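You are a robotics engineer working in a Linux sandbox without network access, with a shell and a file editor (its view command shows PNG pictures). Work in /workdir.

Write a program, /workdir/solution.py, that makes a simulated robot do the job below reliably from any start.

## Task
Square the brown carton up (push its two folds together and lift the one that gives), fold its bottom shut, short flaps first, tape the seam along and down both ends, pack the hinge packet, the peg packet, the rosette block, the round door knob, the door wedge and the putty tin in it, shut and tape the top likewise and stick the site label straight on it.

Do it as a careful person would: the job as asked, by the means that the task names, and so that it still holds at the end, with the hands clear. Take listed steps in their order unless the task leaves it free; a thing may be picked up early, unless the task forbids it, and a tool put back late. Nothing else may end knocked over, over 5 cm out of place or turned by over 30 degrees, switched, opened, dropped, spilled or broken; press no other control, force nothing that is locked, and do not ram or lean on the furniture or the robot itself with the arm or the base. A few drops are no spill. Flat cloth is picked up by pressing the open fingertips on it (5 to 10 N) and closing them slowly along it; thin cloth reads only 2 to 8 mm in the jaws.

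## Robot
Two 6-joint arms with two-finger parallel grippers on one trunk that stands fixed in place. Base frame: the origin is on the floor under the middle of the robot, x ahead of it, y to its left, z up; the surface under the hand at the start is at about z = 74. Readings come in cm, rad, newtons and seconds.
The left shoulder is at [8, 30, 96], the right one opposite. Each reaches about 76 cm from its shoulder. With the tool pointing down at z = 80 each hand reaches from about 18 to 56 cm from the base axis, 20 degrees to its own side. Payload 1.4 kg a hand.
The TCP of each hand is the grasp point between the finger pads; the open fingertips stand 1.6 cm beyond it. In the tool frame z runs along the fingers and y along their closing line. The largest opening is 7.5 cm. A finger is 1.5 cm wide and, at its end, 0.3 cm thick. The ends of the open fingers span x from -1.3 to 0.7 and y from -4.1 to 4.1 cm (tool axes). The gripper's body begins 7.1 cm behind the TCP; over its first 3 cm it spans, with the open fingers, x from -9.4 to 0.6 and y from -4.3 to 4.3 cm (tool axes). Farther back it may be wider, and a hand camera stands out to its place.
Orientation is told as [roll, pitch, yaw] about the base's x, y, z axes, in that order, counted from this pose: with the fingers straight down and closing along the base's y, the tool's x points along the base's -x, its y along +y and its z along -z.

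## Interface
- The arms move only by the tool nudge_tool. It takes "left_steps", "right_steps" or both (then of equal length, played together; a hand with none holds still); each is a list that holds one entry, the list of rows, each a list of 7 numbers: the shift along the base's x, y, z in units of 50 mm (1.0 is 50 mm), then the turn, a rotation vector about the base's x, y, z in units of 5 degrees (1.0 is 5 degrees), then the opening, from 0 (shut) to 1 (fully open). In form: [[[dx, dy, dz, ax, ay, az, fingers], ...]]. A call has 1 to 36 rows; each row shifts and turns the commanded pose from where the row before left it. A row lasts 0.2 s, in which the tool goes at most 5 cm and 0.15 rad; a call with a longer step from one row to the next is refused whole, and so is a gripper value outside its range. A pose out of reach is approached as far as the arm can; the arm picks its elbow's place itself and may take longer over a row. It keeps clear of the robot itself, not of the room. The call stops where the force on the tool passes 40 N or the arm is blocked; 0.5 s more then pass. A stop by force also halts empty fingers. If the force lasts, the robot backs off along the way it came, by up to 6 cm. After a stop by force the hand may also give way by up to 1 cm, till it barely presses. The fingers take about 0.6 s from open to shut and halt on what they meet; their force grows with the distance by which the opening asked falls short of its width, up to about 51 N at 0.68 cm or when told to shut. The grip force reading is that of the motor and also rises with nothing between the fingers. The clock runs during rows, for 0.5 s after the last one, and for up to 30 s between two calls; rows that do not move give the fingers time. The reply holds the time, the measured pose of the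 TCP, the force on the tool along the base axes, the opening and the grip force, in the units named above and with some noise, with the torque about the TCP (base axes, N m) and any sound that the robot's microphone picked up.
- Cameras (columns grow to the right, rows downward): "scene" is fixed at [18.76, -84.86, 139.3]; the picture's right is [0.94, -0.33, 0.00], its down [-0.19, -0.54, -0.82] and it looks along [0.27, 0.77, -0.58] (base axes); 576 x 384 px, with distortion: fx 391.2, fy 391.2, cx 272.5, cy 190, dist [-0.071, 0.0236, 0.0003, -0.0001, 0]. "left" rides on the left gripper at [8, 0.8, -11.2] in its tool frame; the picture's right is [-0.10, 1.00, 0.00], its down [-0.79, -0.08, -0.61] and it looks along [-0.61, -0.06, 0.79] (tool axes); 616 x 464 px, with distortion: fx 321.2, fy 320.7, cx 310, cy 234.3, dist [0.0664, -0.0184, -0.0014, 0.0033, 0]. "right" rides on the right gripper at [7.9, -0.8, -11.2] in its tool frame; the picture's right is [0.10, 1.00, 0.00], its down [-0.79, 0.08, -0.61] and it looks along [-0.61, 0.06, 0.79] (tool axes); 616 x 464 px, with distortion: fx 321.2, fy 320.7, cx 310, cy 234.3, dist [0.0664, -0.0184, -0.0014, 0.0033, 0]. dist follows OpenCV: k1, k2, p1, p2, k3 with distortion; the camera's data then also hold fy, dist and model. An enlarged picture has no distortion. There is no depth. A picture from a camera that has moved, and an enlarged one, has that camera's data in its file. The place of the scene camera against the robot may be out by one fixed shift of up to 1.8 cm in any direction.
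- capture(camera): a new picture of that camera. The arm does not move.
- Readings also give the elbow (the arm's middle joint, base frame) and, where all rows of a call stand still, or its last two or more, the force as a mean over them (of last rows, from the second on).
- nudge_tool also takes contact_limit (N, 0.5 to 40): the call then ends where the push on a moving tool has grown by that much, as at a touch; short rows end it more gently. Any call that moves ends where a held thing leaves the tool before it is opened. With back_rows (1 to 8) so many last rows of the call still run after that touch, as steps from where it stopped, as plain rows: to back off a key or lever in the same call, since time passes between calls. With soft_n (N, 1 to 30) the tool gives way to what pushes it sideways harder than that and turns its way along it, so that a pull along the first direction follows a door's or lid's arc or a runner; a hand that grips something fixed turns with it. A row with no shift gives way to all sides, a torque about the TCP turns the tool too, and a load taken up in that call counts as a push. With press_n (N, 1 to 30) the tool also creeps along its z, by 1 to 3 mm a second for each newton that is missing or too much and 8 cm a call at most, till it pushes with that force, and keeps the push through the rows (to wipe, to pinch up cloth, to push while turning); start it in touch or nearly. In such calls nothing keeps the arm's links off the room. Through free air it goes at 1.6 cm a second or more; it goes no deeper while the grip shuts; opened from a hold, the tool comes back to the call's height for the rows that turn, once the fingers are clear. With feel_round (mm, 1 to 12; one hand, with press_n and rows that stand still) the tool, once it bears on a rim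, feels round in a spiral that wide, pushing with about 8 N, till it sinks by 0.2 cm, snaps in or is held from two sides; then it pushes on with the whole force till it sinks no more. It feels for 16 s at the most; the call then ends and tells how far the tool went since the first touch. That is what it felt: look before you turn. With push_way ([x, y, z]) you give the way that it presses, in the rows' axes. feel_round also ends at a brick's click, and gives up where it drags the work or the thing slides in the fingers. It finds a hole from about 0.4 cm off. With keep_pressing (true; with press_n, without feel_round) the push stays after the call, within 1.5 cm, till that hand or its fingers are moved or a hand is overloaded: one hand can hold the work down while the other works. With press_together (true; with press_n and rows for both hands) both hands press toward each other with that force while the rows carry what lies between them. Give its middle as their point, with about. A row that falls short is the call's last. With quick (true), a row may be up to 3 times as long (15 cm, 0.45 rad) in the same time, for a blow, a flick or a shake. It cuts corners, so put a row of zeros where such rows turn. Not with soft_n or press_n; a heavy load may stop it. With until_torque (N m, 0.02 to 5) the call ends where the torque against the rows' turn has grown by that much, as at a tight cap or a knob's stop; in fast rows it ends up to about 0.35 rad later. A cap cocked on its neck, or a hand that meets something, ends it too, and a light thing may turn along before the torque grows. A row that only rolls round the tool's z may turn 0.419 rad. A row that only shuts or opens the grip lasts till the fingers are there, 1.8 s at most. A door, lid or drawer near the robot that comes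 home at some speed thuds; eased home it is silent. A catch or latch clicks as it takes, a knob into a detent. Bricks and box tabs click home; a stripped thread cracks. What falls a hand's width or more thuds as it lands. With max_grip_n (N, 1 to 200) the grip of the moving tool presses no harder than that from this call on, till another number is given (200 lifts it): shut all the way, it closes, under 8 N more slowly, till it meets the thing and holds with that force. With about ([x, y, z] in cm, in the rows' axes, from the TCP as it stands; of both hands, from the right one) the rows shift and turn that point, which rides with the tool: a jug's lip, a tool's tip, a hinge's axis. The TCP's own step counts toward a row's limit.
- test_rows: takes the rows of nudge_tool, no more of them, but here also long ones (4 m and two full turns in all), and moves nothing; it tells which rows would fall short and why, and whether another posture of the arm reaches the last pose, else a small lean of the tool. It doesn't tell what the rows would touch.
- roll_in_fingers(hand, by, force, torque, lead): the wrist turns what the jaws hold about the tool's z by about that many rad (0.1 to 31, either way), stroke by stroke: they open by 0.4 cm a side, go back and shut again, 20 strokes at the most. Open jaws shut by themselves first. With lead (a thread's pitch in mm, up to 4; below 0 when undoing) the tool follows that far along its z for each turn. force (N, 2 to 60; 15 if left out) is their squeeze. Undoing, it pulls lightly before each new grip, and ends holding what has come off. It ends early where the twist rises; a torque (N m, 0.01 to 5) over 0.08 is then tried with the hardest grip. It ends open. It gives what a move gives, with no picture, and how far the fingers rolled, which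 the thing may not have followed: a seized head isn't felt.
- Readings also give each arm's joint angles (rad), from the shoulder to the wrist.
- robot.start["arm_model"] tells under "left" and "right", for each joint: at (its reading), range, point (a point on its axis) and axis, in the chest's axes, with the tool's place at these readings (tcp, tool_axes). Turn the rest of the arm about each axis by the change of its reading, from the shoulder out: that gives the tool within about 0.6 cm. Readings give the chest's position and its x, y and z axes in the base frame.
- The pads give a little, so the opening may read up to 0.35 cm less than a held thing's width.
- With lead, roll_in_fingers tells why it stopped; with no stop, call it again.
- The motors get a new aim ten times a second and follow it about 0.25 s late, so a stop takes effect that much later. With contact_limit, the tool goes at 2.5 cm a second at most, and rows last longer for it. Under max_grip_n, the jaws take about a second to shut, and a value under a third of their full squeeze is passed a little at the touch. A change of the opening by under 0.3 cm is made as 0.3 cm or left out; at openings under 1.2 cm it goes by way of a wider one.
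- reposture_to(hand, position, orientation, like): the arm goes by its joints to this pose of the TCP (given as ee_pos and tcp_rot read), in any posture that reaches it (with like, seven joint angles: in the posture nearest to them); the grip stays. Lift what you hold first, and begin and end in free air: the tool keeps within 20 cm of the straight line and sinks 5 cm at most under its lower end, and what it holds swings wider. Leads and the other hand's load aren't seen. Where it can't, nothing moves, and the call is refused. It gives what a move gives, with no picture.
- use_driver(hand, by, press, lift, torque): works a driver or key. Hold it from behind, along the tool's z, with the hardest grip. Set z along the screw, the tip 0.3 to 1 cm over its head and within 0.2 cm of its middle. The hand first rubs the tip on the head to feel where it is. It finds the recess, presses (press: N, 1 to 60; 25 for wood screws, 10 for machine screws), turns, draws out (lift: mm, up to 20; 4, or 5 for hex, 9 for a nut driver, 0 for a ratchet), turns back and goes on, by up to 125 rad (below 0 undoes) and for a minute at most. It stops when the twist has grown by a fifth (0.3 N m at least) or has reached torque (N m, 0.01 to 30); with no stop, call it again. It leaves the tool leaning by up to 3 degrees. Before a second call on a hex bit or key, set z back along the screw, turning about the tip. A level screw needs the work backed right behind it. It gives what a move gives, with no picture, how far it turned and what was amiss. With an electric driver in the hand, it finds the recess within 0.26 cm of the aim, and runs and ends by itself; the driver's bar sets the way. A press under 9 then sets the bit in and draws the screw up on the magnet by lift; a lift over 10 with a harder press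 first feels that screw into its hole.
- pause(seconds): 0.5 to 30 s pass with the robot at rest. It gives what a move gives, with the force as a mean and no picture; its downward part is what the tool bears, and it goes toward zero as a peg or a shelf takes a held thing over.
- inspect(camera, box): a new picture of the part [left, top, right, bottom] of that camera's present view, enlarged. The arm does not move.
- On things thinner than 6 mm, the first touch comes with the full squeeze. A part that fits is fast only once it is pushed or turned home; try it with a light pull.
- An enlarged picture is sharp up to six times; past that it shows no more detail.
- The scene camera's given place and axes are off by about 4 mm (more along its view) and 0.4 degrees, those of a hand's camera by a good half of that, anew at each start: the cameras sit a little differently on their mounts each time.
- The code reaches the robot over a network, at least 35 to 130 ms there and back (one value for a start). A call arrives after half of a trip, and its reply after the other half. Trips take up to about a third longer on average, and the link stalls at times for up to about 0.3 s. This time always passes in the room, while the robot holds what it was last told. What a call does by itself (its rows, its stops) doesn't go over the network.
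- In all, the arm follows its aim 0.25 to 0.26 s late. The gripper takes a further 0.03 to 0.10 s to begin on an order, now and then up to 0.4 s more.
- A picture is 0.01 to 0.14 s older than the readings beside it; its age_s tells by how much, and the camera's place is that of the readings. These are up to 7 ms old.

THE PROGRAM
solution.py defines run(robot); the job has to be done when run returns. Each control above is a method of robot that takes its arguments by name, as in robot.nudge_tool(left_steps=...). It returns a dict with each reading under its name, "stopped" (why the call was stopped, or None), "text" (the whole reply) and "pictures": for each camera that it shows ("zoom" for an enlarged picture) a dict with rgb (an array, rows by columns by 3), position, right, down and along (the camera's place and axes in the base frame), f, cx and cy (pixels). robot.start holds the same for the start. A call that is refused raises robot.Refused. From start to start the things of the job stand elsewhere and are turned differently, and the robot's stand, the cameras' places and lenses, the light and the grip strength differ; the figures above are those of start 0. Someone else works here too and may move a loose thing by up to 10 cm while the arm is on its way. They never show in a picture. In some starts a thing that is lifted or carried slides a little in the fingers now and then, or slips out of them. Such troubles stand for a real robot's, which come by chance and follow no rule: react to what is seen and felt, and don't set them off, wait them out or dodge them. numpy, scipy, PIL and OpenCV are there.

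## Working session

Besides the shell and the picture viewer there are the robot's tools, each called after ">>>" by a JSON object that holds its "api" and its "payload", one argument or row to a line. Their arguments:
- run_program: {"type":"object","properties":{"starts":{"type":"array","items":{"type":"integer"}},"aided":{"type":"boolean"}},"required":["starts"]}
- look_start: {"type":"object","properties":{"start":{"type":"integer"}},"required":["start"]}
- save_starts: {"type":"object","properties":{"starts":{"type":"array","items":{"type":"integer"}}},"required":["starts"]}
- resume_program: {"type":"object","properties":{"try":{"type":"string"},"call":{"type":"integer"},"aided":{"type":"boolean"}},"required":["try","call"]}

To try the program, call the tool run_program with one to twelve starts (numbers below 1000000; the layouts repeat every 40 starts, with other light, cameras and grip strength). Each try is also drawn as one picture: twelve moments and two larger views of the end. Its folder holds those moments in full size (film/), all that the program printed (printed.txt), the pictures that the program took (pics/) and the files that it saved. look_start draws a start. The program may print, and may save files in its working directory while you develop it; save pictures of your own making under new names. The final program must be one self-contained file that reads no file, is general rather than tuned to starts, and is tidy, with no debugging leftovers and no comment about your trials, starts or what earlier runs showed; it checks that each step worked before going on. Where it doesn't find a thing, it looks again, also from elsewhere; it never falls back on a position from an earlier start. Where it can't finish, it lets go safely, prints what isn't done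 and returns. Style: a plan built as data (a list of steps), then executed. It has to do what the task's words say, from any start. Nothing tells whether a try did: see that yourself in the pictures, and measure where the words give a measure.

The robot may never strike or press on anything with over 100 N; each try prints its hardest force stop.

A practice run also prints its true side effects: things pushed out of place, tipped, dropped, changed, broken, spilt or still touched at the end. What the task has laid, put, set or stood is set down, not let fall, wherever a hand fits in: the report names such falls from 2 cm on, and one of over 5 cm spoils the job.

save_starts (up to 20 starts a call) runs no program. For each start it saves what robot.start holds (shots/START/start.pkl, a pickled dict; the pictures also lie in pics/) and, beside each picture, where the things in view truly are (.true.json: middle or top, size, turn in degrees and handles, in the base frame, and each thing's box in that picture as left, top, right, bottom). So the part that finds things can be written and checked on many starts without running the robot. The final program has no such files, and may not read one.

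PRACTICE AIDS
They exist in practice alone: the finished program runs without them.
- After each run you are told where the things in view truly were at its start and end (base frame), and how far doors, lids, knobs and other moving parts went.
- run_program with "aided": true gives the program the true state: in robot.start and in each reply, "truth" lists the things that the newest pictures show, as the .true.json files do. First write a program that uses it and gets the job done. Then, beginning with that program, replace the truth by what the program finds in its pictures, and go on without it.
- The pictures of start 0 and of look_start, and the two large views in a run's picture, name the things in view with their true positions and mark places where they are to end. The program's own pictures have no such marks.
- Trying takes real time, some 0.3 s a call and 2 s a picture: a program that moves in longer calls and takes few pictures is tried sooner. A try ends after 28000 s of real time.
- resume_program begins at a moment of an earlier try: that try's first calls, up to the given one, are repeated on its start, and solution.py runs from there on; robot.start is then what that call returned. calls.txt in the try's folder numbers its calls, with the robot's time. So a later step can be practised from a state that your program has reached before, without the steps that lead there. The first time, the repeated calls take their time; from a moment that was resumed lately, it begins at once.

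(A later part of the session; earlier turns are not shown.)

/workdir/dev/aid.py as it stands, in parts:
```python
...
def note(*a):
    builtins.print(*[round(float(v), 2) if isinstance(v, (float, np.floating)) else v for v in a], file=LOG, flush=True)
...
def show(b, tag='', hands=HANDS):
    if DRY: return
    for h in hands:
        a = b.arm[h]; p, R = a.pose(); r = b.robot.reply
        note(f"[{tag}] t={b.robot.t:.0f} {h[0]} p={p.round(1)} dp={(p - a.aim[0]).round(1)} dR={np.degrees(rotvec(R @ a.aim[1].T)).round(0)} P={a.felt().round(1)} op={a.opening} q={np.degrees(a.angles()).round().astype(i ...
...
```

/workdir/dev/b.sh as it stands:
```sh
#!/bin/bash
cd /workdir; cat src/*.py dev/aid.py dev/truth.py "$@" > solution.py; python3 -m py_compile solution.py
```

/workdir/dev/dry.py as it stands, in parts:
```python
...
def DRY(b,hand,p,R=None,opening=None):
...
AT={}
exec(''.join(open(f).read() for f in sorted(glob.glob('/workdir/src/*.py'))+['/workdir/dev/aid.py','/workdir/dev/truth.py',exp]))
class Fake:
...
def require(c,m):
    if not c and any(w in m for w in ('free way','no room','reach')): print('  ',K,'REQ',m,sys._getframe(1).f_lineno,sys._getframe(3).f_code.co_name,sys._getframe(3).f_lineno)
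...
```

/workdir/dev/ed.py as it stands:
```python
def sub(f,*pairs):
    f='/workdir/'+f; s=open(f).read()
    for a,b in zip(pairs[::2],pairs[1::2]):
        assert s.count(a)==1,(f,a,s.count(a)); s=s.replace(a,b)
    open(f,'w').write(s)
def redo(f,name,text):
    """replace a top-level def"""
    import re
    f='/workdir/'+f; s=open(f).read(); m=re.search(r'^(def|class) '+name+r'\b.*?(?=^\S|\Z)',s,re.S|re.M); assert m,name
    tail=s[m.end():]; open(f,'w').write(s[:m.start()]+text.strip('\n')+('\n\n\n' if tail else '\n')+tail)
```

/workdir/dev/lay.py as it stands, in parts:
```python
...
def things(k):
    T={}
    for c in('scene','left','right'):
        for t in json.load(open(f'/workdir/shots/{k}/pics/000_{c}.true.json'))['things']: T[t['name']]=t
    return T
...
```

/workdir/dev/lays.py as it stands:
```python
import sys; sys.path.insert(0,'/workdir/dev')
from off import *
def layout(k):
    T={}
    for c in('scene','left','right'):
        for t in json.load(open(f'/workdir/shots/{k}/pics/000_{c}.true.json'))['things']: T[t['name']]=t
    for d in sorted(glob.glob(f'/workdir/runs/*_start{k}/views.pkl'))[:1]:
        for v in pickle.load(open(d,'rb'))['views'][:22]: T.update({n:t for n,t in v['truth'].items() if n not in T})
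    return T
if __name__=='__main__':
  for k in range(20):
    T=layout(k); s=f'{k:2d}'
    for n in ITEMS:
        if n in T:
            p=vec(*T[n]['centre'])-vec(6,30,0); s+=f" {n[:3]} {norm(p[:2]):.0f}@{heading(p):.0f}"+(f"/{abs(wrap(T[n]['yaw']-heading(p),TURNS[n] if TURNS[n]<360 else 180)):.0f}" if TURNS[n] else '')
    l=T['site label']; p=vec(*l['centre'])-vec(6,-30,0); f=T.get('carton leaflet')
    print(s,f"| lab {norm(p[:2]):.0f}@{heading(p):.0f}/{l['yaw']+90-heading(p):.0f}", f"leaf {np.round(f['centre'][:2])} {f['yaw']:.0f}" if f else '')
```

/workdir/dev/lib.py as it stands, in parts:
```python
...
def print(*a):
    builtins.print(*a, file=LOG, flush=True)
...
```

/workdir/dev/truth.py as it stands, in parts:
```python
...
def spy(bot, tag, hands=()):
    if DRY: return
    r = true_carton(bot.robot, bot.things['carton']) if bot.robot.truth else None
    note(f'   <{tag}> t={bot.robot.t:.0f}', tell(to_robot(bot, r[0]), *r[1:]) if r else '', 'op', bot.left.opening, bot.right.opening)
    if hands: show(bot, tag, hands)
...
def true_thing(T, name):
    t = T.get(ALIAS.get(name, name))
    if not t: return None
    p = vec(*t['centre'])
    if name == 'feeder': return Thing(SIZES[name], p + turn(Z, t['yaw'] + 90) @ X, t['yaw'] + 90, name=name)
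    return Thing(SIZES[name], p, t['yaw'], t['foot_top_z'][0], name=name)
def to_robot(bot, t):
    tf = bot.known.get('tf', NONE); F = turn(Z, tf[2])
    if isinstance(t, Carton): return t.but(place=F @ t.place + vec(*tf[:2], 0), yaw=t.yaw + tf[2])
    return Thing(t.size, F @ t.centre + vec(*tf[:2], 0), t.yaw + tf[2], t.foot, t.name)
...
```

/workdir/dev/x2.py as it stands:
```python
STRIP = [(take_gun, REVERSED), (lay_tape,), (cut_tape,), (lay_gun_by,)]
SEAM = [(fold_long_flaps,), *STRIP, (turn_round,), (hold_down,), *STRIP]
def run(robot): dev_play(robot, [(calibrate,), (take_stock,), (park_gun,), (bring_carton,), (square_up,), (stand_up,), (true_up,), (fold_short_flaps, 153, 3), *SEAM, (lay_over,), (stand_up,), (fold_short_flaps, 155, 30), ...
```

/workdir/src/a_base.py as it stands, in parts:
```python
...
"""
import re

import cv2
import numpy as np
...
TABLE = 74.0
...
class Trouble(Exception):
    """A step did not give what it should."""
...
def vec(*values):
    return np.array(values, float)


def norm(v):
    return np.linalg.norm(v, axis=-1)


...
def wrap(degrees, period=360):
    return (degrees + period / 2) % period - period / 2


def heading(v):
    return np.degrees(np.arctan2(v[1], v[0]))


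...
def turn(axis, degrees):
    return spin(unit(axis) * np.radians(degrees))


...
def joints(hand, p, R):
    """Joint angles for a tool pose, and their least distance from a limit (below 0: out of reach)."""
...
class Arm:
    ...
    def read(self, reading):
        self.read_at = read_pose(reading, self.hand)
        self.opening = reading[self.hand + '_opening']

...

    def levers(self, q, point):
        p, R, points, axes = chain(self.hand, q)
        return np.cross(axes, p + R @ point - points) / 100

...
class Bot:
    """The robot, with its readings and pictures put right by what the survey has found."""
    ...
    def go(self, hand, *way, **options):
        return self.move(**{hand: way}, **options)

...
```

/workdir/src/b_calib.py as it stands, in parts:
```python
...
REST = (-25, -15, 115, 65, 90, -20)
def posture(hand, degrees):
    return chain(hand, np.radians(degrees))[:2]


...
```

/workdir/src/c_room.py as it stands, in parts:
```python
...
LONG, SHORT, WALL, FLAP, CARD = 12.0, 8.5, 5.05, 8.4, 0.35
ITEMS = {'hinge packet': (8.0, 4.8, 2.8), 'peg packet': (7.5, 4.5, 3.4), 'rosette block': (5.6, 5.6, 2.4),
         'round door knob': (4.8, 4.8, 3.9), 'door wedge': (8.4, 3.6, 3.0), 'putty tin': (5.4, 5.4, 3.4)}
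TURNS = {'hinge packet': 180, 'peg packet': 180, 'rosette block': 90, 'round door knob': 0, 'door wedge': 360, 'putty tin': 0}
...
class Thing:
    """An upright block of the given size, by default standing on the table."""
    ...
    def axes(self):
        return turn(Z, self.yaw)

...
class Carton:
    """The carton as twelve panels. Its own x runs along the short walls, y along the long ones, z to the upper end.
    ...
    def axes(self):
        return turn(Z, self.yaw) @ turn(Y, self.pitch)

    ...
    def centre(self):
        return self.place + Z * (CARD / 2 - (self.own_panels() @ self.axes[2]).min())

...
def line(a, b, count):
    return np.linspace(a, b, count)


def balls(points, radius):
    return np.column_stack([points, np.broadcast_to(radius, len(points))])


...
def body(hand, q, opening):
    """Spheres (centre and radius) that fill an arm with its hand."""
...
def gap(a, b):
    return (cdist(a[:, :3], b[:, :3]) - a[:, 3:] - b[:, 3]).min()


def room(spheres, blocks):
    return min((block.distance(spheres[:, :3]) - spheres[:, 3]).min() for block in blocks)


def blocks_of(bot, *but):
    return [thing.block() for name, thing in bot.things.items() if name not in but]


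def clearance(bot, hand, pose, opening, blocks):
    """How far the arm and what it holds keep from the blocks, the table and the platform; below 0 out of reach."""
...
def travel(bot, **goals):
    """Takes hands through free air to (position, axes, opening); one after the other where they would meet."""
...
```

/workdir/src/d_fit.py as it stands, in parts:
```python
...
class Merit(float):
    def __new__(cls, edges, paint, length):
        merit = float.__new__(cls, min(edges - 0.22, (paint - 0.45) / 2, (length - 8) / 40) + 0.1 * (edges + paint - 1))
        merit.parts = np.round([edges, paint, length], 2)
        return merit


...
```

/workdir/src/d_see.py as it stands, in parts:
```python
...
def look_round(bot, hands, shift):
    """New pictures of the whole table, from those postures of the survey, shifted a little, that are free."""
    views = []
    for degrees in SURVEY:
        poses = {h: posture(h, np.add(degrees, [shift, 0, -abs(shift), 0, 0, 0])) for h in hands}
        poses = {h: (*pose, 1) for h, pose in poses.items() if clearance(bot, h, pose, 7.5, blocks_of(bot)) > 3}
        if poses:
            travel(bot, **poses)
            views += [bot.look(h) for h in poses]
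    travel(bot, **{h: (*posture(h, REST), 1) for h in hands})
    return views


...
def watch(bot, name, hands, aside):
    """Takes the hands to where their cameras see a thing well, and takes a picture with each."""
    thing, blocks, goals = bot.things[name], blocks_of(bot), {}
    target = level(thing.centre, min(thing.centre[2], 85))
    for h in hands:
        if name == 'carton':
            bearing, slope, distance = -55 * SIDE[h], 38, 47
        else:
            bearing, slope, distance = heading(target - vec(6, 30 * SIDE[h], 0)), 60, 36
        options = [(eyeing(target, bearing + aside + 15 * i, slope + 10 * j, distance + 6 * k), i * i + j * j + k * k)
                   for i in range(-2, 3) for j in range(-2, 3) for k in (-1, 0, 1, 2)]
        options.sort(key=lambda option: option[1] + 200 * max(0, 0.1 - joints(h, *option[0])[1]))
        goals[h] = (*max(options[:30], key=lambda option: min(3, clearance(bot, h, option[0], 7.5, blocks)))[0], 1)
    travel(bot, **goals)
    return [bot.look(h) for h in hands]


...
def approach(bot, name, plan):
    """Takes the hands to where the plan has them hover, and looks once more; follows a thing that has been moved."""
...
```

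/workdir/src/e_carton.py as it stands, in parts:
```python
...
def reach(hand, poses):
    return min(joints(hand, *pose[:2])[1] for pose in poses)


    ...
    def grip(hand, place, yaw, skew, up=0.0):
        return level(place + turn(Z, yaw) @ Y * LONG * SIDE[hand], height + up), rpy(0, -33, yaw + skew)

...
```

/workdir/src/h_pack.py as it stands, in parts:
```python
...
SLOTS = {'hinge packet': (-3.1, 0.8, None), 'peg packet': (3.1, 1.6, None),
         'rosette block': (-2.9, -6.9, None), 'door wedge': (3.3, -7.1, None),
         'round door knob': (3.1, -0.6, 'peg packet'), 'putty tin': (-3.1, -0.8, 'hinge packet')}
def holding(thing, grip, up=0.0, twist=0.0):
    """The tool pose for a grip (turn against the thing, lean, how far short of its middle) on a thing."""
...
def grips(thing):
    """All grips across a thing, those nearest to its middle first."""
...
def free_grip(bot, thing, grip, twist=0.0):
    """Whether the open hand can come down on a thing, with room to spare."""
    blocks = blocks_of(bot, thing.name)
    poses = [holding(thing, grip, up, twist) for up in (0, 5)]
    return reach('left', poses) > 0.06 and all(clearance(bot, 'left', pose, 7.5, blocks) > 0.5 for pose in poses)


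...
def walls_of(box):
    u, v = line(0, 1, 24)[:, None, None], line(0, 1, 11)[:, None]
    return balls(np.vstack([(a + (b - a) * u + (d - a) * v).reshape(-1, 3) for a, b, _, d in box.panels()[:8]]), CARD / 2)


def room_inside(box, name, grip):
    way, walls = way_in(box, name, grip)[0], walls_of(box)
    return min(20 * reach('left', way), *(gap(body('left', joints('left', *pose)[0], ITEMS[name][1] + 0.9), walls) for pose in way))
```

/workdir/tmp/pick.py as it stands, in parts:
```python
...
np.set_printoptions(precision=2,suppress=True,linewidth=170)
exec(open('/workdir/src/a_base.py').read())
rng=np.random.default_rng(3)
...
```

```bash
cd /workdir; python3 - <<'E'
import sys; sys.path.insert(0,'dev')
from ed import *
redo('src/h_pack.py','way_in','''
def way_in(box, name, grip):
    """The poses by which the hand lowers a thing into its slot, leaning a little away from the nearer wall."""
    across, along, under = SLOTS[name]
    foot = TABLE + 2 * CARD + (ITEMS[under][2] if under else 0)
    slot = Thing(ITEMS[name], box.place + box.axes @ vec(across, along, 0), box.yaw - 90 - grip[0], foot, name)
    p, R = holding(slot, grip)
    rise, tilt, way = TABLE + 21 - foot, -9 if across > 0 else 2 if under else 5, []
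    for up in line(rise, 0, 8):
        inward, tilted = (np.interp(up, [2, 9, rise], values) for values in ([0, across - 1.5, across - 1], [tilt, -10, -22]))
        way.append((p + box.axes @ vec(-inward, 0, up), turn(box.axes[:, 1], tilted) @ R))
    return way, slot
''')
E
cat > tmp/pk2.py <<'E'
import sys; sys.path.insert(0,'/workdir/dev')
from lays import *
for wx in (39,45):
  box=Carton((wx,0),0,lower=[90]*4); W=walls_of(box)
  for n in ('hinge packet','peg packet','round door knob','putty tin'):
    for l,s in ((5,-1.3),(10,-2),(15,-2.5),(20,-2.6)) if 'pack' in n else ((5,0),(10,0),(15,0),(20,0)):
      way=way_in(box,n,(0,l,s))[0]; out=[]
      for pose in way:
        q,m=joints('left',*pose); B=body('left',q,ITEMS[n][1]+.9); D=(cdist(B[:,:3],W[:,:3])-B[:,3:]-W[:,3]).min(1)
        out.append(f'{D.min():4.1f}#{D.argmin():2d}'+(f'!{m:.2f}' if m<.06 else ''))
      print(wx,n[:5],l,s,' '.join(out))
E
python3 tmp/pk2.py
```

```text
39 hinge 5 -1.3  5.5# 0  3.9# 0  3.7# 2  2.5#23  2.5#23  1.7#36  1.1#23  0.5#41
39 hinge 10 -2  5.5# 0  3.9# 0  3.7# 2  2.6#23  2.3#36  1.5#36  1.1#23  0.8#23
39 hinge 15 -2.5  5.5# 0  3.9# 0  3.7# 2  3.0#23  1.5#36  1.1#36  1.1#36  0.8#23
39 hinge 20 -2.6  5.6# 0  3.9# 0  3.7# 2  2.3#36  0.6#36  0.5#36  0.5#36  0.5#36
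39 peg p 5 -1.3  5.6# 0  4.0# 0  3.8# 2  3.3#23  2.4#36  0.9#36  0.9#36  0.4#41
39 peg p 10 -2  5.6# 0  4.1# 0  3.8# 2  3.4#23  1.7#36  0.7#36  0.7#36  0.7#36
39 peg p 15 -2.5  5.6# 0  4.0# 0  3.8# 2  3.0#36  0.8#36  0.4#36  0.3#36  0.3#36
39 peg p 20 -2.6  5.6# 0  4.1# 0  3.8# 2  1.9#36 -0.2#36 -0.3#36 -0.3#36 -0.3#36
39 round 5 0  5.5# 0  4.0# 0  3.6# 2  3.0#23  2.4#23  1.8#11  1.3#11  1.2#11
39 round 10 0  5.5# 0  4.0# 0  3.6# 2  3.1# 6  2.4# 8  1.5#36  0.9#36  0.9#36
39 round 15 0  5.5# 0  4.0# 0  3.6# 2  3.2# 6  2.1#36  0.3#36  0.1#36  0.0#36
39 round 20 0  5.6# 0  4.0# 0  3.6# 2  3.1# 6  0.9#36 -0.7#36 -0.7#36 -0.7#36
39 putty 5 0  5.4# 0  3.8# 0  3.3# 2  2.7#23  2.2#23  1.5#23  0.3#23  0.1#23
39 putty 10 0  5.4# 0  3.8# 0  3.3# 2  2.9# 6  2.7#23  1.5#23  0.3#23  0.1#23
39 putty 15 0  5.4# 0  3.8# 0  3.3# 2  2.9# 6  2.0#36  0.4#36  0.2#36  0.1#23
39 putty 20 0  5.4# 0  3.8# 0  3.3# 2  2.9# 6  0.8#36 -0.5#36 -0.5#36 -0.5#36
45 hinge 5 -1.3  5.5# 0  3.9# 0  3.7# 2  2.5#23  2.5#23  1.7#36  1.1#23  0.8#23
45 hinge 10 -2  5.5# 0  3.9# 0  3.7# 2  2.6#23  2.3#36  1.5#36  1.1#23  0.8#23
45 hinge 15 -2.5  5.5# 0  3.9# 0  3.7# 2  3.0#23  1.5#36  1.1#36  1.1#36  0.8#23
45 hinge 20 -2.6  5.6# 0  3.9# 0  3.7# 2  2.3#36  0.6#36  0.5#36  0.5#36  0.5#36
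45 peg p 5 -1.3  5.6# 0  4.0# 0  3.8# 2  3.3#23  2.4#36  0.9#36  0.9#36  0.1#41
45 peg p 10 -2  5.6# 0  4.1# 0  3.8# 2  3.4#23  1.7#36  0.7#36  0.7#36  0.5#41
45 peg p 15 -2.5  5.6# 0  4.0# 0  3.8# 2  3.0#36  0.8#36  0.4#36  0.3#36  0.3#36
45 peg p 20 -2.6  5.6# 0  4.1# 0  3.8# 2  1.9#36 -0.2#36 -0.3#36 -0.3#36 -0.3#36
45 round 5 0  5.5# 0  4.0# 0  3.6# 2  3.0#23  2.4#23  1.8#11  1.3#11  1.2#11
45 round 10 0  5.5# 0  4.0# 0  3.6# 2  3.1# 6  2.4# 8  1.5#36  0.9#36  0.9#36
45 round 15 0  5.5# 0  4.0# 0  3.6# 2  3.2# 6  2.1#36  0.3#36  0.1#36  0.0#36
45 round 20 0  5.6# 0  4.0# 0  3.6# 2  3.1# 6  0.9#36 -0.7#36 -0.7#36 -0.7#36
45 putty 5 0  5.4# 0  3.8# 0  3.3# 2  2.7#23  2.2#23  1.5#23  0.3#23  0.1#23
45 putty 10 0  5.4# 0  3.8# 0  3.3# 2  2.9# 6  2.7#23  1.5#23  0.3#23  0.1#23
45 putty 15 0  5.4# 0  3.8# 0  3.3# 2  2.9# 6  2.0#36  0.4#36  0.2#36  0.1#23
45 putty 20 0  5.4# 0  3.8# 0  3.3# 2  2.9# 6  0.8#36 -0.5#36 -0.5#36 -0.5#36
```

```bash
cd /workdir; python3 - <<'E'
import sys; sys.path.insert(0,'dev')
from ed import *
sub('src/h_pack.py',"-9 if across > 0 else 2 if under else 5","-9 if across > 0 else 6")
E
cat > tmp/pk3.py <<'E'
import sys; sys.path.insert(0,'/workdir/dev')
from lays import *
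from functools import lru_cache
E=[25,36,35,23,23.5,24,28.5,18,31,35,25,29,21,24,23.5,24,29,21,21,23]
for k in range(20):
    T=layout(k); b=Bot.__new__(Bot); b.things={n:Thing(ITEMS[n],vec(*T[n]['centre']),T[n]['yaw'],name=n) for n in ITEMS if n in T}
    class A: held=np.zeros((0,4))
    b.arm={'left':A}; box=b.things['carton']=Carton((np.clip(E[k]+9,39,45),0),0,lower=[90]*4)
    inside=lru_cache(None)(lambda n,l,s:room_inside(box,n,(0,l,s)))
    out=[]; todo=[n for n in ITEMS if n in b.things]; miss=6-len(todo)
    while todo:
        todo.sort(key=lambda n:norm(b.things[n].centre[:2]-(6,30)))
        ready=[n for n in todo if not SLOTS[n][2] or not any(not SLOTS[m][2] for m in todo)]
        pick=next(((n,g,'') for n in ready for g in grips(b.things[n]) if inside(n,*g[1:])>.45 and free_grip(b,b.things[n],g)),None) or \
             next(((n,g,f'STAGE{tw}') for tw in (0,15,-15,25,-25) for n in ready for g in grips(b.things[n]) if free_grip(b,b.things[n],g,tw)),None) or \
             next(((n,g,f'ASIDE') for n in todo for g in grips(b.things[n]) if free_grip(b,b.things[n],g)),None) or (todo[0],(0,0,0),'DRAG')
        n,g,how=pick; t=b.things.pop(n); todo.remove(n); p=t.centre-vec(6,30,0)
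        out.append(f'{n[:3]}{norm(p[:2]):.0f}'+(f'/{wrap(t.yaw-heading(p),min(TURNS[n],180)):.0f}' if TURNS[n] and how else '')+f':{g[1]}{how}')
    print(k,' '.join(out),'missing %d'%miss if miss else '')
E
time python3 tmp/pk3.py
```

```text
0 peg29:10 hin29:5 ros59:40 doo54/-81:20STAGE15 rou41:10 put58:25STAGE0 
1 peg36:10 hin50:10 ros53:40 doo61:35 put46:10 rou65:45STAGE0 
2 ros39:40 peg44:10 hin47:0 doo55:45 rou56:20STAGE0 put68:50STAGE0 
3 hin29:5 peg34:10 ros62:50 doo48/-13:20STAGE0 rou43:10 put58:25STAGE0 
4 hin27:5 doo28:30 ros41:40 peg51:10 rou58:25STAGE0 put58:25STAGE0 
5 peg31:10 ros44:40 doo48:40 hin53:20 rou38:10 put62:35STAGE0 
6 hin41:5 doo51:30 ros61:40 peg63/-42:45STAGE0 rou43:10 put54:20STAGE0 
7 peg29:10 doo39:30 hin46:5 ros51:40 put34:10 rou58:25STAGE0 
8 hin41:5 doo51:50 ros65:40 peg62/-16:35STAGE0 rou34:10 put47:10 
9 hin36:0 ros52:40 doo60:30 rou48:20ASIDE put64:40ASIDE peg70/89:0DRAG 
10 hin32:5 ros41:40 peg54/-56:20STAGE0 doo64/-40:45STAGE15 put33:10 rou58:25STAGE0 
11 hin35:5 peg45:10 ros48:40 doo62:30 rou49:10 put65:40STAGE0 
12 hin21:5 ros32:40 peg34:10 doo49:30 put43:10 rou51:10 
13 peg27:10 hin33:5 doo39:45 ros56:40 rou43:10 put54:20STAGE0 
14 ros27:40 doo37:30 peg51/21:20STAGE0 rou28:20ASIDE put34:20ASIDE hin36/10:0DRAG 
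15 hin29:5 ros42:40 peg44:10 doo46:30 rou51:10 put56:20STAGE0 
16 hin31:5 doo39:30 ros44:40 peg52:10 rou51:10 put63:35STAGE0 
17 peg25:10 hin31:5 ros35:40 doo50:45 put52:10 rou57:25STAGE0 
18 peg34:10 doo35:30 hin45:5 ros49:40 put56:20STAGE0 rou64:40STAGE0 
19 hin33:5 peg39:10 ros48:40 doo68:50 put51:10 rou57:25STAGE0 
real	0m31.969s
user	0m32.057s
sys	0m0.040s
```

```bash
cd /workdir; ls runs/080_start1; grep -il "someone" runs/*/*.txt | head; sed -n 1,60p src/b_calib.py
```

```text
calls.txt
film
film.png
index.pkl
log.txt
pics
printed.txt
solution.py
state.pkl
views.pkl


# ---------------------------------------------------------------- pictures

FINGER_OUTLINE = np.array([(0, 464), (40, 340), (200, 170), (245, 170), (250, 335), (375, 335), (375, 160),
                           (425, 160), (616, 330), (616, 464)])


class View:
    """A picture from a hand, with the place and axes of its camera."""

    def __init__(self, camera, picture, arms):
        self.camera, self.rgb, self.table = camera, np.ascontiguousarray(picture['rgb']), arms[camera].table
        self.lens = np.array([[picture['f'], 0, picture['cx']], [0, picture.get('fy', picture['f']), picture['cy']],
                              [0, 0, 1.0]])
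        self.distortion = np.array(picture.get('dist', np.zeros(5)), float)
        axes = np.column_stack([picture[k] for k in ('right', 'down', 'along')])
        self.given = (np.array(picture['position'], float), Rotation.from_matrix(axes).as_matrix())
        self.eye, self.axes = self.given
        self.read = joints(camera, *arms[camera].read_at)[0]
        self.arms = {h: (arm.angles(), arm.opening) for h, arm in arms.items()}
        self.free = np.full(self.rgb.shape[:2], 255, np.uint8)
        self.maps = {}
        cv2.fillPoly(self.free, [FINGER_OUTLINE], 0)
        self.correct(arms[camera].offset, arms[camera].mount)
        self.hide_arms()

    def hide_arms(self):
        for hand, (q, opening) in self.arms.items():
            spheres = body(hand, q, opening)
            if hand == self.camera:
                spheres = spheres[np.r_[:2 * len(FINGER) * (opening < 7), -18:0]]
            for ball in spheres:
                ray = ball[:3] - self.eye
                aside = frame(ray, self.axes[:, 0] + 0.01)[:, :2] @ [cos(line(0, 330, 12)), sin(line(0, 330, 12))]
                rim = self.project(ball[:3] + (ball[3] + 0.5) * aside.T)
                rim = rim[np.isfinite(rim[:, 0])]
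                if len(rim) > 2:
                    cv2.fillConvexPoly(self.free, cv2.convexHull(np.int32(rim)), 0)

    def blurred(self, kind, width, pixels):
        """At the pixels: the picture's edges, or its likeness to a paint, blurred over a width."""
        if kind not in self.maps:
            self.maps[kind] = [edge_field(self) if kind == 'edges' else
                               likeness(cv2.GaussianBlur(tones(self.rgb), (0, 0), 1) - self.table, kind) * (self.free > 0)]
            self.maps[kind] += [cv2.pyrDown(self.maps[kind][0])]
            self.maps[kind] += [cv2.pyrDown(self.maps[kind][1])]
        coarse = int(np.clip(np.log2(width / 1.5), 0, 2))
        image = cv2.GaussianBlur(self.maps[kind][coarse], (0, 0), width / 2 ** coarse)
        return cv2.remap(image, np.ascontiguousarray(pixels / 2 ** coarse), None, cv2.INTER_LINEAR)

    def correct(self, offset, mount):
        """Sets the camera right; returns how it shifts and turns with each joint's offset and with its mount."""
        p0, R0 = chain(self.camera, self.read)[:2]
        p, R, points, ways = chain(self.camera, self.read + offset)
        eye, axes = p + R @ R0.T @ (self.given[0] - p0), R @ R0.T @ self.given[1]
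        self.eye, self.axes = eye + axes @ mount[:3], spin(axes @ mount[3:]) @ axes
        return np.hstack([np.vstack([np.cross(ways, eye - points).T, ways.T]), np.kron(np.eye(2), axes)])

    def project(self, points):
```

```bash
cd /workdir; python3 - <<'E'
import sys; sys.path.insert(0,'dev')
from ed import *
redo('src/h_pack.py','free_grip','''
def free_grip(bot, thing, grip, twist=0.0, spare=0.5):
    """Whether the open hand can come down on a thing, with room to spare."""
    blocks = blocks_of(bot, thing.name)
    poses = [holding(thing, grip, up, twist) for up in (0, 6)]
    return reach('left', poses) > spare / 8 and all(clearance(bot, 'left', pose, 7.5, blocks) > spare for pose in poses)
''')
redo('src/h_pack.py','room_inside','''
def packing_grips(box, thing):
    """The grips with which the hand fits into the open carton, down to the thing's slot."""
    walls = walls_of(box)

    @cache
    def room_for(lean, short):
        way = way_in(box, thing.name, (0, lean, short))[0]
        hands = [body('left', joints('left', *pose)[0], thing.size[1] + 0.9) for pose in way]
        return min(20 * reach('left', way), *(gap(hand, walls) for hand in hands)) if hands[-1][36, 1] < box.place[1] + LONG else -9

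    enough = min(0.45, max(room_for(*grip[1:]) for grip in grips(thing)) - 0.2)
    return [grip for grip in grips(thing) if room_for(*grip[1:]) > enough]


def require_hold(bot, name):
    require(abs(bot.left.opening - ITEMS[name][1] + 0.15) < 0.6, f'the {name} is not in the fingers')


def take(bot, name, grip, twist=0.0):
    """Grips a thing with the left hand and lifts it."""
    def plan():
        thing = bot.things[name]
        require(free_grip(bot, thing, grip, twist, 0.05), f'the {name} cannot be taken as it lies now')
        return dict(left=(*holding(thing, grip, 6, twist), 1)), thing

    _, thing = approach(bot, name, plan)
    bot.known['target'] = name
    bot.go('left', holding(thing, grip, 3, twist), settle=2)
    bot.go('left', holding(thing, grip, 0, twist), step=1, settle=1)
    show(bot, 'low', ['left'])
    bot.go('left', (None, None, 0), rest=4)
    spy_item(bot, name, 'shut', thing)
    require_hold(bot, name)
    p, R = holding(thing, grip)
    ends = [(thing.centre + thing.axes @ X * end * (thing.size[0] - thing.size[1]) / 2 - p) @ R for end in (-1, 1)]
    bot.left.held = balls(ends, thing.size[1] / 2)
    del bot.things[name]
    bot.go('left', holding(thing, grip, 6, twist), step=2)
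    require_hold(bot, name)


def release(bot, name):
    require_hold(bot, name)
    bot.left.held = np.zeros((0, 4))
    bot.go('left', (None, None, (ITEMS[name][1] + 0.9) / 7.5), rest=3)


def set_by(bot, name, grip, twist):
    """Moves a thing to the nearest place that is out of the way and from which it can be packed."""
    thing, (front, _, left) = bot.things[name], bot.known['edges']
    box = Carton(bot.known['work place'], 0, lower=[90] * 4)
    wanted, blocks = packing_grips(box, thing), blocks_of(bot, name) + [work_room(bot)]
    places = [Thing(thing.size, vec(6, 30, 0) + turn(Z, bearing) @ X * radius, bearing + angle, name=name)
              for radius in range(24, 52, 2) for bearing in range(-10, 61, 5) for angle in (0, 180, 30, 210, -30, 150)]
    places = [place for place in places if place.centre[0] > front + 5 and place.centre[1] < left - 7]
    places.sort(key=lambda place: norm(place.centre - thing.centre) - 10 * min(7.5, room(balls([place.centre], 0), blocks)))
    for place in places:
        turned = (grip[0] if TURNS[name] else 0, *grip[1:])
        if free_grip(bot, place, turned, spare=1.0) and any(free_grip(bot, place, later, spare=1.1) for later in wanted[:12]):
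            break
    else:
        raise Trouble(f'there is no room to set the {name} by')
    note('set by', name, grip, twist, place.centre, place.yaw)
    take(bot, name, grip, twist)
    travel(bot, left=(*holding(place, turned, 6), 0))
    bot.go('left', holding(place, turned, 2), settle=2)
    bot.go('left', holding(place, turned, 0.1), step=0.6, rest=1)
    spy_item(bot, name, 'down', place)
    release(bot, name)
    bot.things[name] = place
    bot.go('left', holding(place, turned, 6))
    spy_item(bot, name, 'set', place)


def work_room(bot):
    return Thing((34, 40, 20), bot.known['work place'])


def put_in(bot, name, grip):
    """Takes a thing and sets it down in its slot."""
    def plan():
        way = way_in(bot.things['carton'], name, grip)[0]
        return dict(left=(*way[0], 0), right=(*bot.right.aim, 1)), way

    note('put in', name, grip)
    take(bot, name, grip)
    _, way = approach(bot, 'carton', plan)
    require_hold(bot, name)
    bot.go('left', *way[:-1], step=2, settle=2)
    spy_item(bot, name, 'above', way_in(bot.things['carton'], name, grip)[1])
    bot.go('left', way[-1], step=0.6, rest=1)
    spy_item(bot, name, 'down', way_in(bot.things['carton'], name, grip)[1]); show(bot, 'down', ['left'])
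    release(bot, name)
    bot.go('left', *way[-2::-1], step=2)
    spy_item(bot, name, 'in', way_in(bot.things['carton'], name, grip)[1]); spy(bot, 'in')


def pack_one(bot):
    """Packs the nearest thing whose turn it is. Where none can be taken as it lies, one is first brought nearer."""
    for _ in range(8):
        things = sorted((bot.things[name] for name in ITEMS if name in bot.things), key=lambda t: norm(t.centre - vec(6, 30, TABLE)))
        due = [thing for thing in things if not SLOTS[thing.name][2]] or things
        for thing in due:
            for grip in packing_grips(bot.things['carton'], thing):
                if free_grip(bot, thing, grip):
                    return put_in(bot, thing.name, grip)
        option = next(((thing.name, grip, twist) for twist in (0, 15, -15, 25, -25) for thing in due for grip in grips(thing)
                       if free_grip(bot, thing, grip, twist)), None)
        require(option, 'drag')
        set_by(bot, *option)
    raise Trouble('the things cannot be brought within reach')
''')
sub('src/a_base.py','import re\n','import re\nfrom functools import cache\n',
 "    def levers(self, q, point):","    def idle(self):\n        \"\"\"The opening for a way through free air.\"\"\"\n        return 0 if len(self.held) else 1\n\n    def levers(self, q, point):")
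sub('src/d_see.py',"poses = {h: (*pose, 1) for h","poses = {h: (*pose, bot.arm[h].idle()) for h",
 "{h: (*posture(h, REST), 1) for h in hands}","{h: (*posture(h, REST), bot.arm[h].idle()) for h in hands}",
 "7.5, blocks)))[0], 1)","7.5, blocks)))[0], bot.arm[h].idle())")
open('dev/truth.py','a').write('''def spy_item(bot, name, tag, want):
    P = bot.robot
    if DRY or name not in P.truth: return
    t = to_robot(bot, true_thing(P.truth, name)); F = want.axes if TURNS[name] else np.eye(3)
    note(f'   <{tag}> t={P.t:.0f}', name[:5], '' if name in P.fresh else 'STALE', 'err', ((t.centre - want.centre) @ np.eye(3))[:2].round(1), 'dz', t.foot - want.foot, 'yaw', round(wrap(t.yaw - want.yaw, TURNS[name] or 1e-3)), 'tilt', P.truth[name].get('tilt'), 'op', bot.left.opening)
''')
sub('dev/x2.py',"(lay_over,), (stand_up,), (fold_short_flaps, 155, 30)","(lay_over,), (stand_up,), *[(pack_one,)] * 6, (fold_short_flaps, 138, 30)")
E
time python3 dev/dry.py dev/x2.py 0 1 6
```

```text
  0 stand_up: margin 0.02 l [29.  5. 91.] q=[ 56.   7. 174. -78.  94. -73.] Ltravel:15<stand_up
  0 pack_one: margin 0.02 l [ 36.  28. 104.] q=[ 3. 12. 76. 86. 90.  4.] Ltravel:15<approach
  0 pack_one: margin 0.01 l [59. 25. 85.] q=[  4.  72.  19.  81.  71. -68.] Ltravel:15<approach
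  0 pack_one: margin 0.02 l [47. 30. 98.] q=[ -2.  31.  64.  87. 100. 101.] Ltravel:15<approach
  0 pack_one: margin 0.02 l [63. 36. 85.] q=[ -7.  72.  21.  64.  79. -24.] Ltravel:15<approach
  1 fold_long_flaps: margin 0.01 l [42.  9. 96.] q=[  8.  47.  70.  87.  11. -63.] Lfold_long_flaps:32
  1 pack_one: margin 0.00 l [ 44.  30. 104.] q=[ 0. 28. 55. 87. 92. 12.] Ltravel:15<approach
  1 pack_one: margin 0.03 l [59. 26. 95.] q=[ -4.  61.  23.  84.  52. -70.] Ltravel:15<approach
  1 pack_one: margin 0.04 l [65. 40. 88.] q=[-13.  68.  24.  59.  70. -32.] Ltravel:15<approach
  1 pack_one: margin 0.01 l [47. 50. 95.] q=[-27.  46.  47.  87. 100.  89.] Ltravel:15<approach
  6 stand_up: margin -0.03 l [29. 10. 91.] q=[ 43. -24. 176. -42.  80. -68.] Ltravel:15<stand_up
  6 pack_one: margin 0.00 l [49. 59. 85.] q=[-33.  73.  16.  81.  85. -28.] Ltravel:15<approach
t 914
real	0m36.071s
user	0m36.140s
sys	0m0.069s
```

```bash
cd /workdir; python3 - <<'E'
import sys; sys.path.insert(0,'dev')
from ed import *
s=open('src/h_pack.py').read()
s=s.replace("bearing + angle, name=name)","bearing + angle - grip[0], name=name)").replace("(0, 180, 30, 210, -30, 150)","(0, 30, -30)").replace("        turned = (grip[0] if TURNS[name] else 0, *grip[1:])\n","").replace("place, turned","place, grip")
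open('src/h_pack.py','w').write(s)
E
dev/b.sh dev/x2.py
```

```text
(no output)
```

>>> {"api": "resume_program", "payload": {
  "try": "080_start1",
  "call": 240,
  "aided": true
}}

```text
start 1: the program ran to its end; ended at 963 s after 194 calls; force stops 0; side effects: site tape gun is still touched; picture: runs/081_start1/film.png
truly, at the start (base frame, cm): brown carton middle [51.4, 7.5, 74.2], turned -82.0 degrees; hinge packet middle [55.8, 35.1, 75.4], turned 174.0 degrees; brown carton inside top [47.0, 6.9, 82.8], turned -82.0 degrees; peg packet middle [41.8, 29.2, 75.7], turned 12.0 degrees; rosette block middle [58.8, 25.9, 75.2], turned -161.0 degrees; round door knob middle [71.4, 27.9, 75.9], turned -109.0 degrees; door wedge middle [66.3, 39.3, 75.5], turned -24.0 degrees; putty tin middle [47.2, 49.9, 75.7], turned 116.0 degrees; site label middle [51.7, -48.6, 81.5], turned -111.0 degrees; brown carton front bottom flap middle [42.1, 6.2, 74.2], turned to 0.0 degrees (shut 90.0, open 0.0); brown carton back bottom flap middle [44.5, -10.6, 75.2], turned to 0.0 degrees (shut 90.0, open 0.0); brown carton left bottom flap middle [42.0, 9.8, 74.9], turned to 0.0 degrees (shut 90.0, open 0.0); brown carton right bottom flap middle [45.4, -14.0, 74.5], turned to -0.0 degrees (shut 90.0, open 0.0); brown carton back wall middle [53.8, -9.3, 75.2], turned to 178.0 degrees (shut 90.0, open 0.0); brown carton left wall middle [50.9, 11.0, 74.9], turned to 2.0 degrees (shut 90.0, open 0.0); brown carton front top flap middle [60.7, 8.8, 74.2], turned to 0.0 degrees (shut 90.0, open 0.0)
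truly, at the end (base frame, cm): brown carton middle [35.9, 17.0, 79.2], turned 83.0 degrees; round door knob middle [47.3, 14.5, 79.8], turned 158.0 degrees; door wedge middle [47.3, 8.2, 76.2], turned -95.0 degrees; putty tin middle [41.1, 15.4, 79.0], turned 22.0 degrees; site label middle [51.7, -48.6, 81.5], turned -111.0 degrees; blue tape gun middle [42.1, -3.1, 98.4], turned 74.0 degrees; brown carton left top flap middle [43.5, 8.4, 83.9], turned to 89.7 degrees (shut 90.0, open 0.0); brown carton left wall middle [43.1, 4.1, 79.2], turned to 88.6 degrees (shut 90.0, open 0.0); brown carton front top flap middle [40.2, 16.5, 84.3], turned to 89.7 degrees (shut 90.0, open 0.0); brown carton back top flap middle [48.9, 15.9, 84.5], turned to 87.0 degrees (shut 90.0, open 0.0); brown carton left bottom flap middle [43.5, 8.4, 74.5], turned to 89.7 degrees (shut 90.0, open 0.0); brown carton back wall middle [53.2, 15.4, 79.2], turned to 91.4 degrees (shut 90.0, open 0.0); brown carton right top flap middle [45.5, 24.0, 83.6], turned to 93.7 degrees (shut 90.0, open 0.0); brown carton right wall middle [45.9, 28.3, 79.2], turned to 88.6 degrees (shut 90.0, open 0.0)
truly, parts that move: brown carton front bottom flap turns from 90 (shut) to 0 (open) degrees: 0 at the start, 0 to 90.4 on the way, 90 at the end; brown carton back bottom flap turns from 90 (shut) to 0 (open) degrees: 0 at the start, 0 to 90.3 on the way, 90 at the end; brown carton left bottom flap turns from 90 (shut) to 0 (open) degrees: 0 at the start, 0 to 95.4 on the way, 89.7 at the end; brown carton right bottom flap turns from 90 (shut) to 0 (open) degrees: -0 at the start, -0 to 95.5 on the way, 89.7 at the end; brown carton back wall turns from 90 (shut) to 0 (open) degrees: 178 at the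 start, 91.2 to 178 on the way, 91.4 at the end; brown carton left wall turns from 90 (shut) to 0 (open) degrees: 2 at the start, 2 to 88.8 on the way, 88.6 at the end; brown carton front top flap turns from 90 (shut) to 0 (open) degrees: 0 at the start, -1.3 to 90.3 on the way, 89.7 at the end; brown carton right wall turns from 90 (shut) to 0 (open) degrees: 87.8 at the start, 87.8 to 88.8 on the way, 88.6 at the end
```

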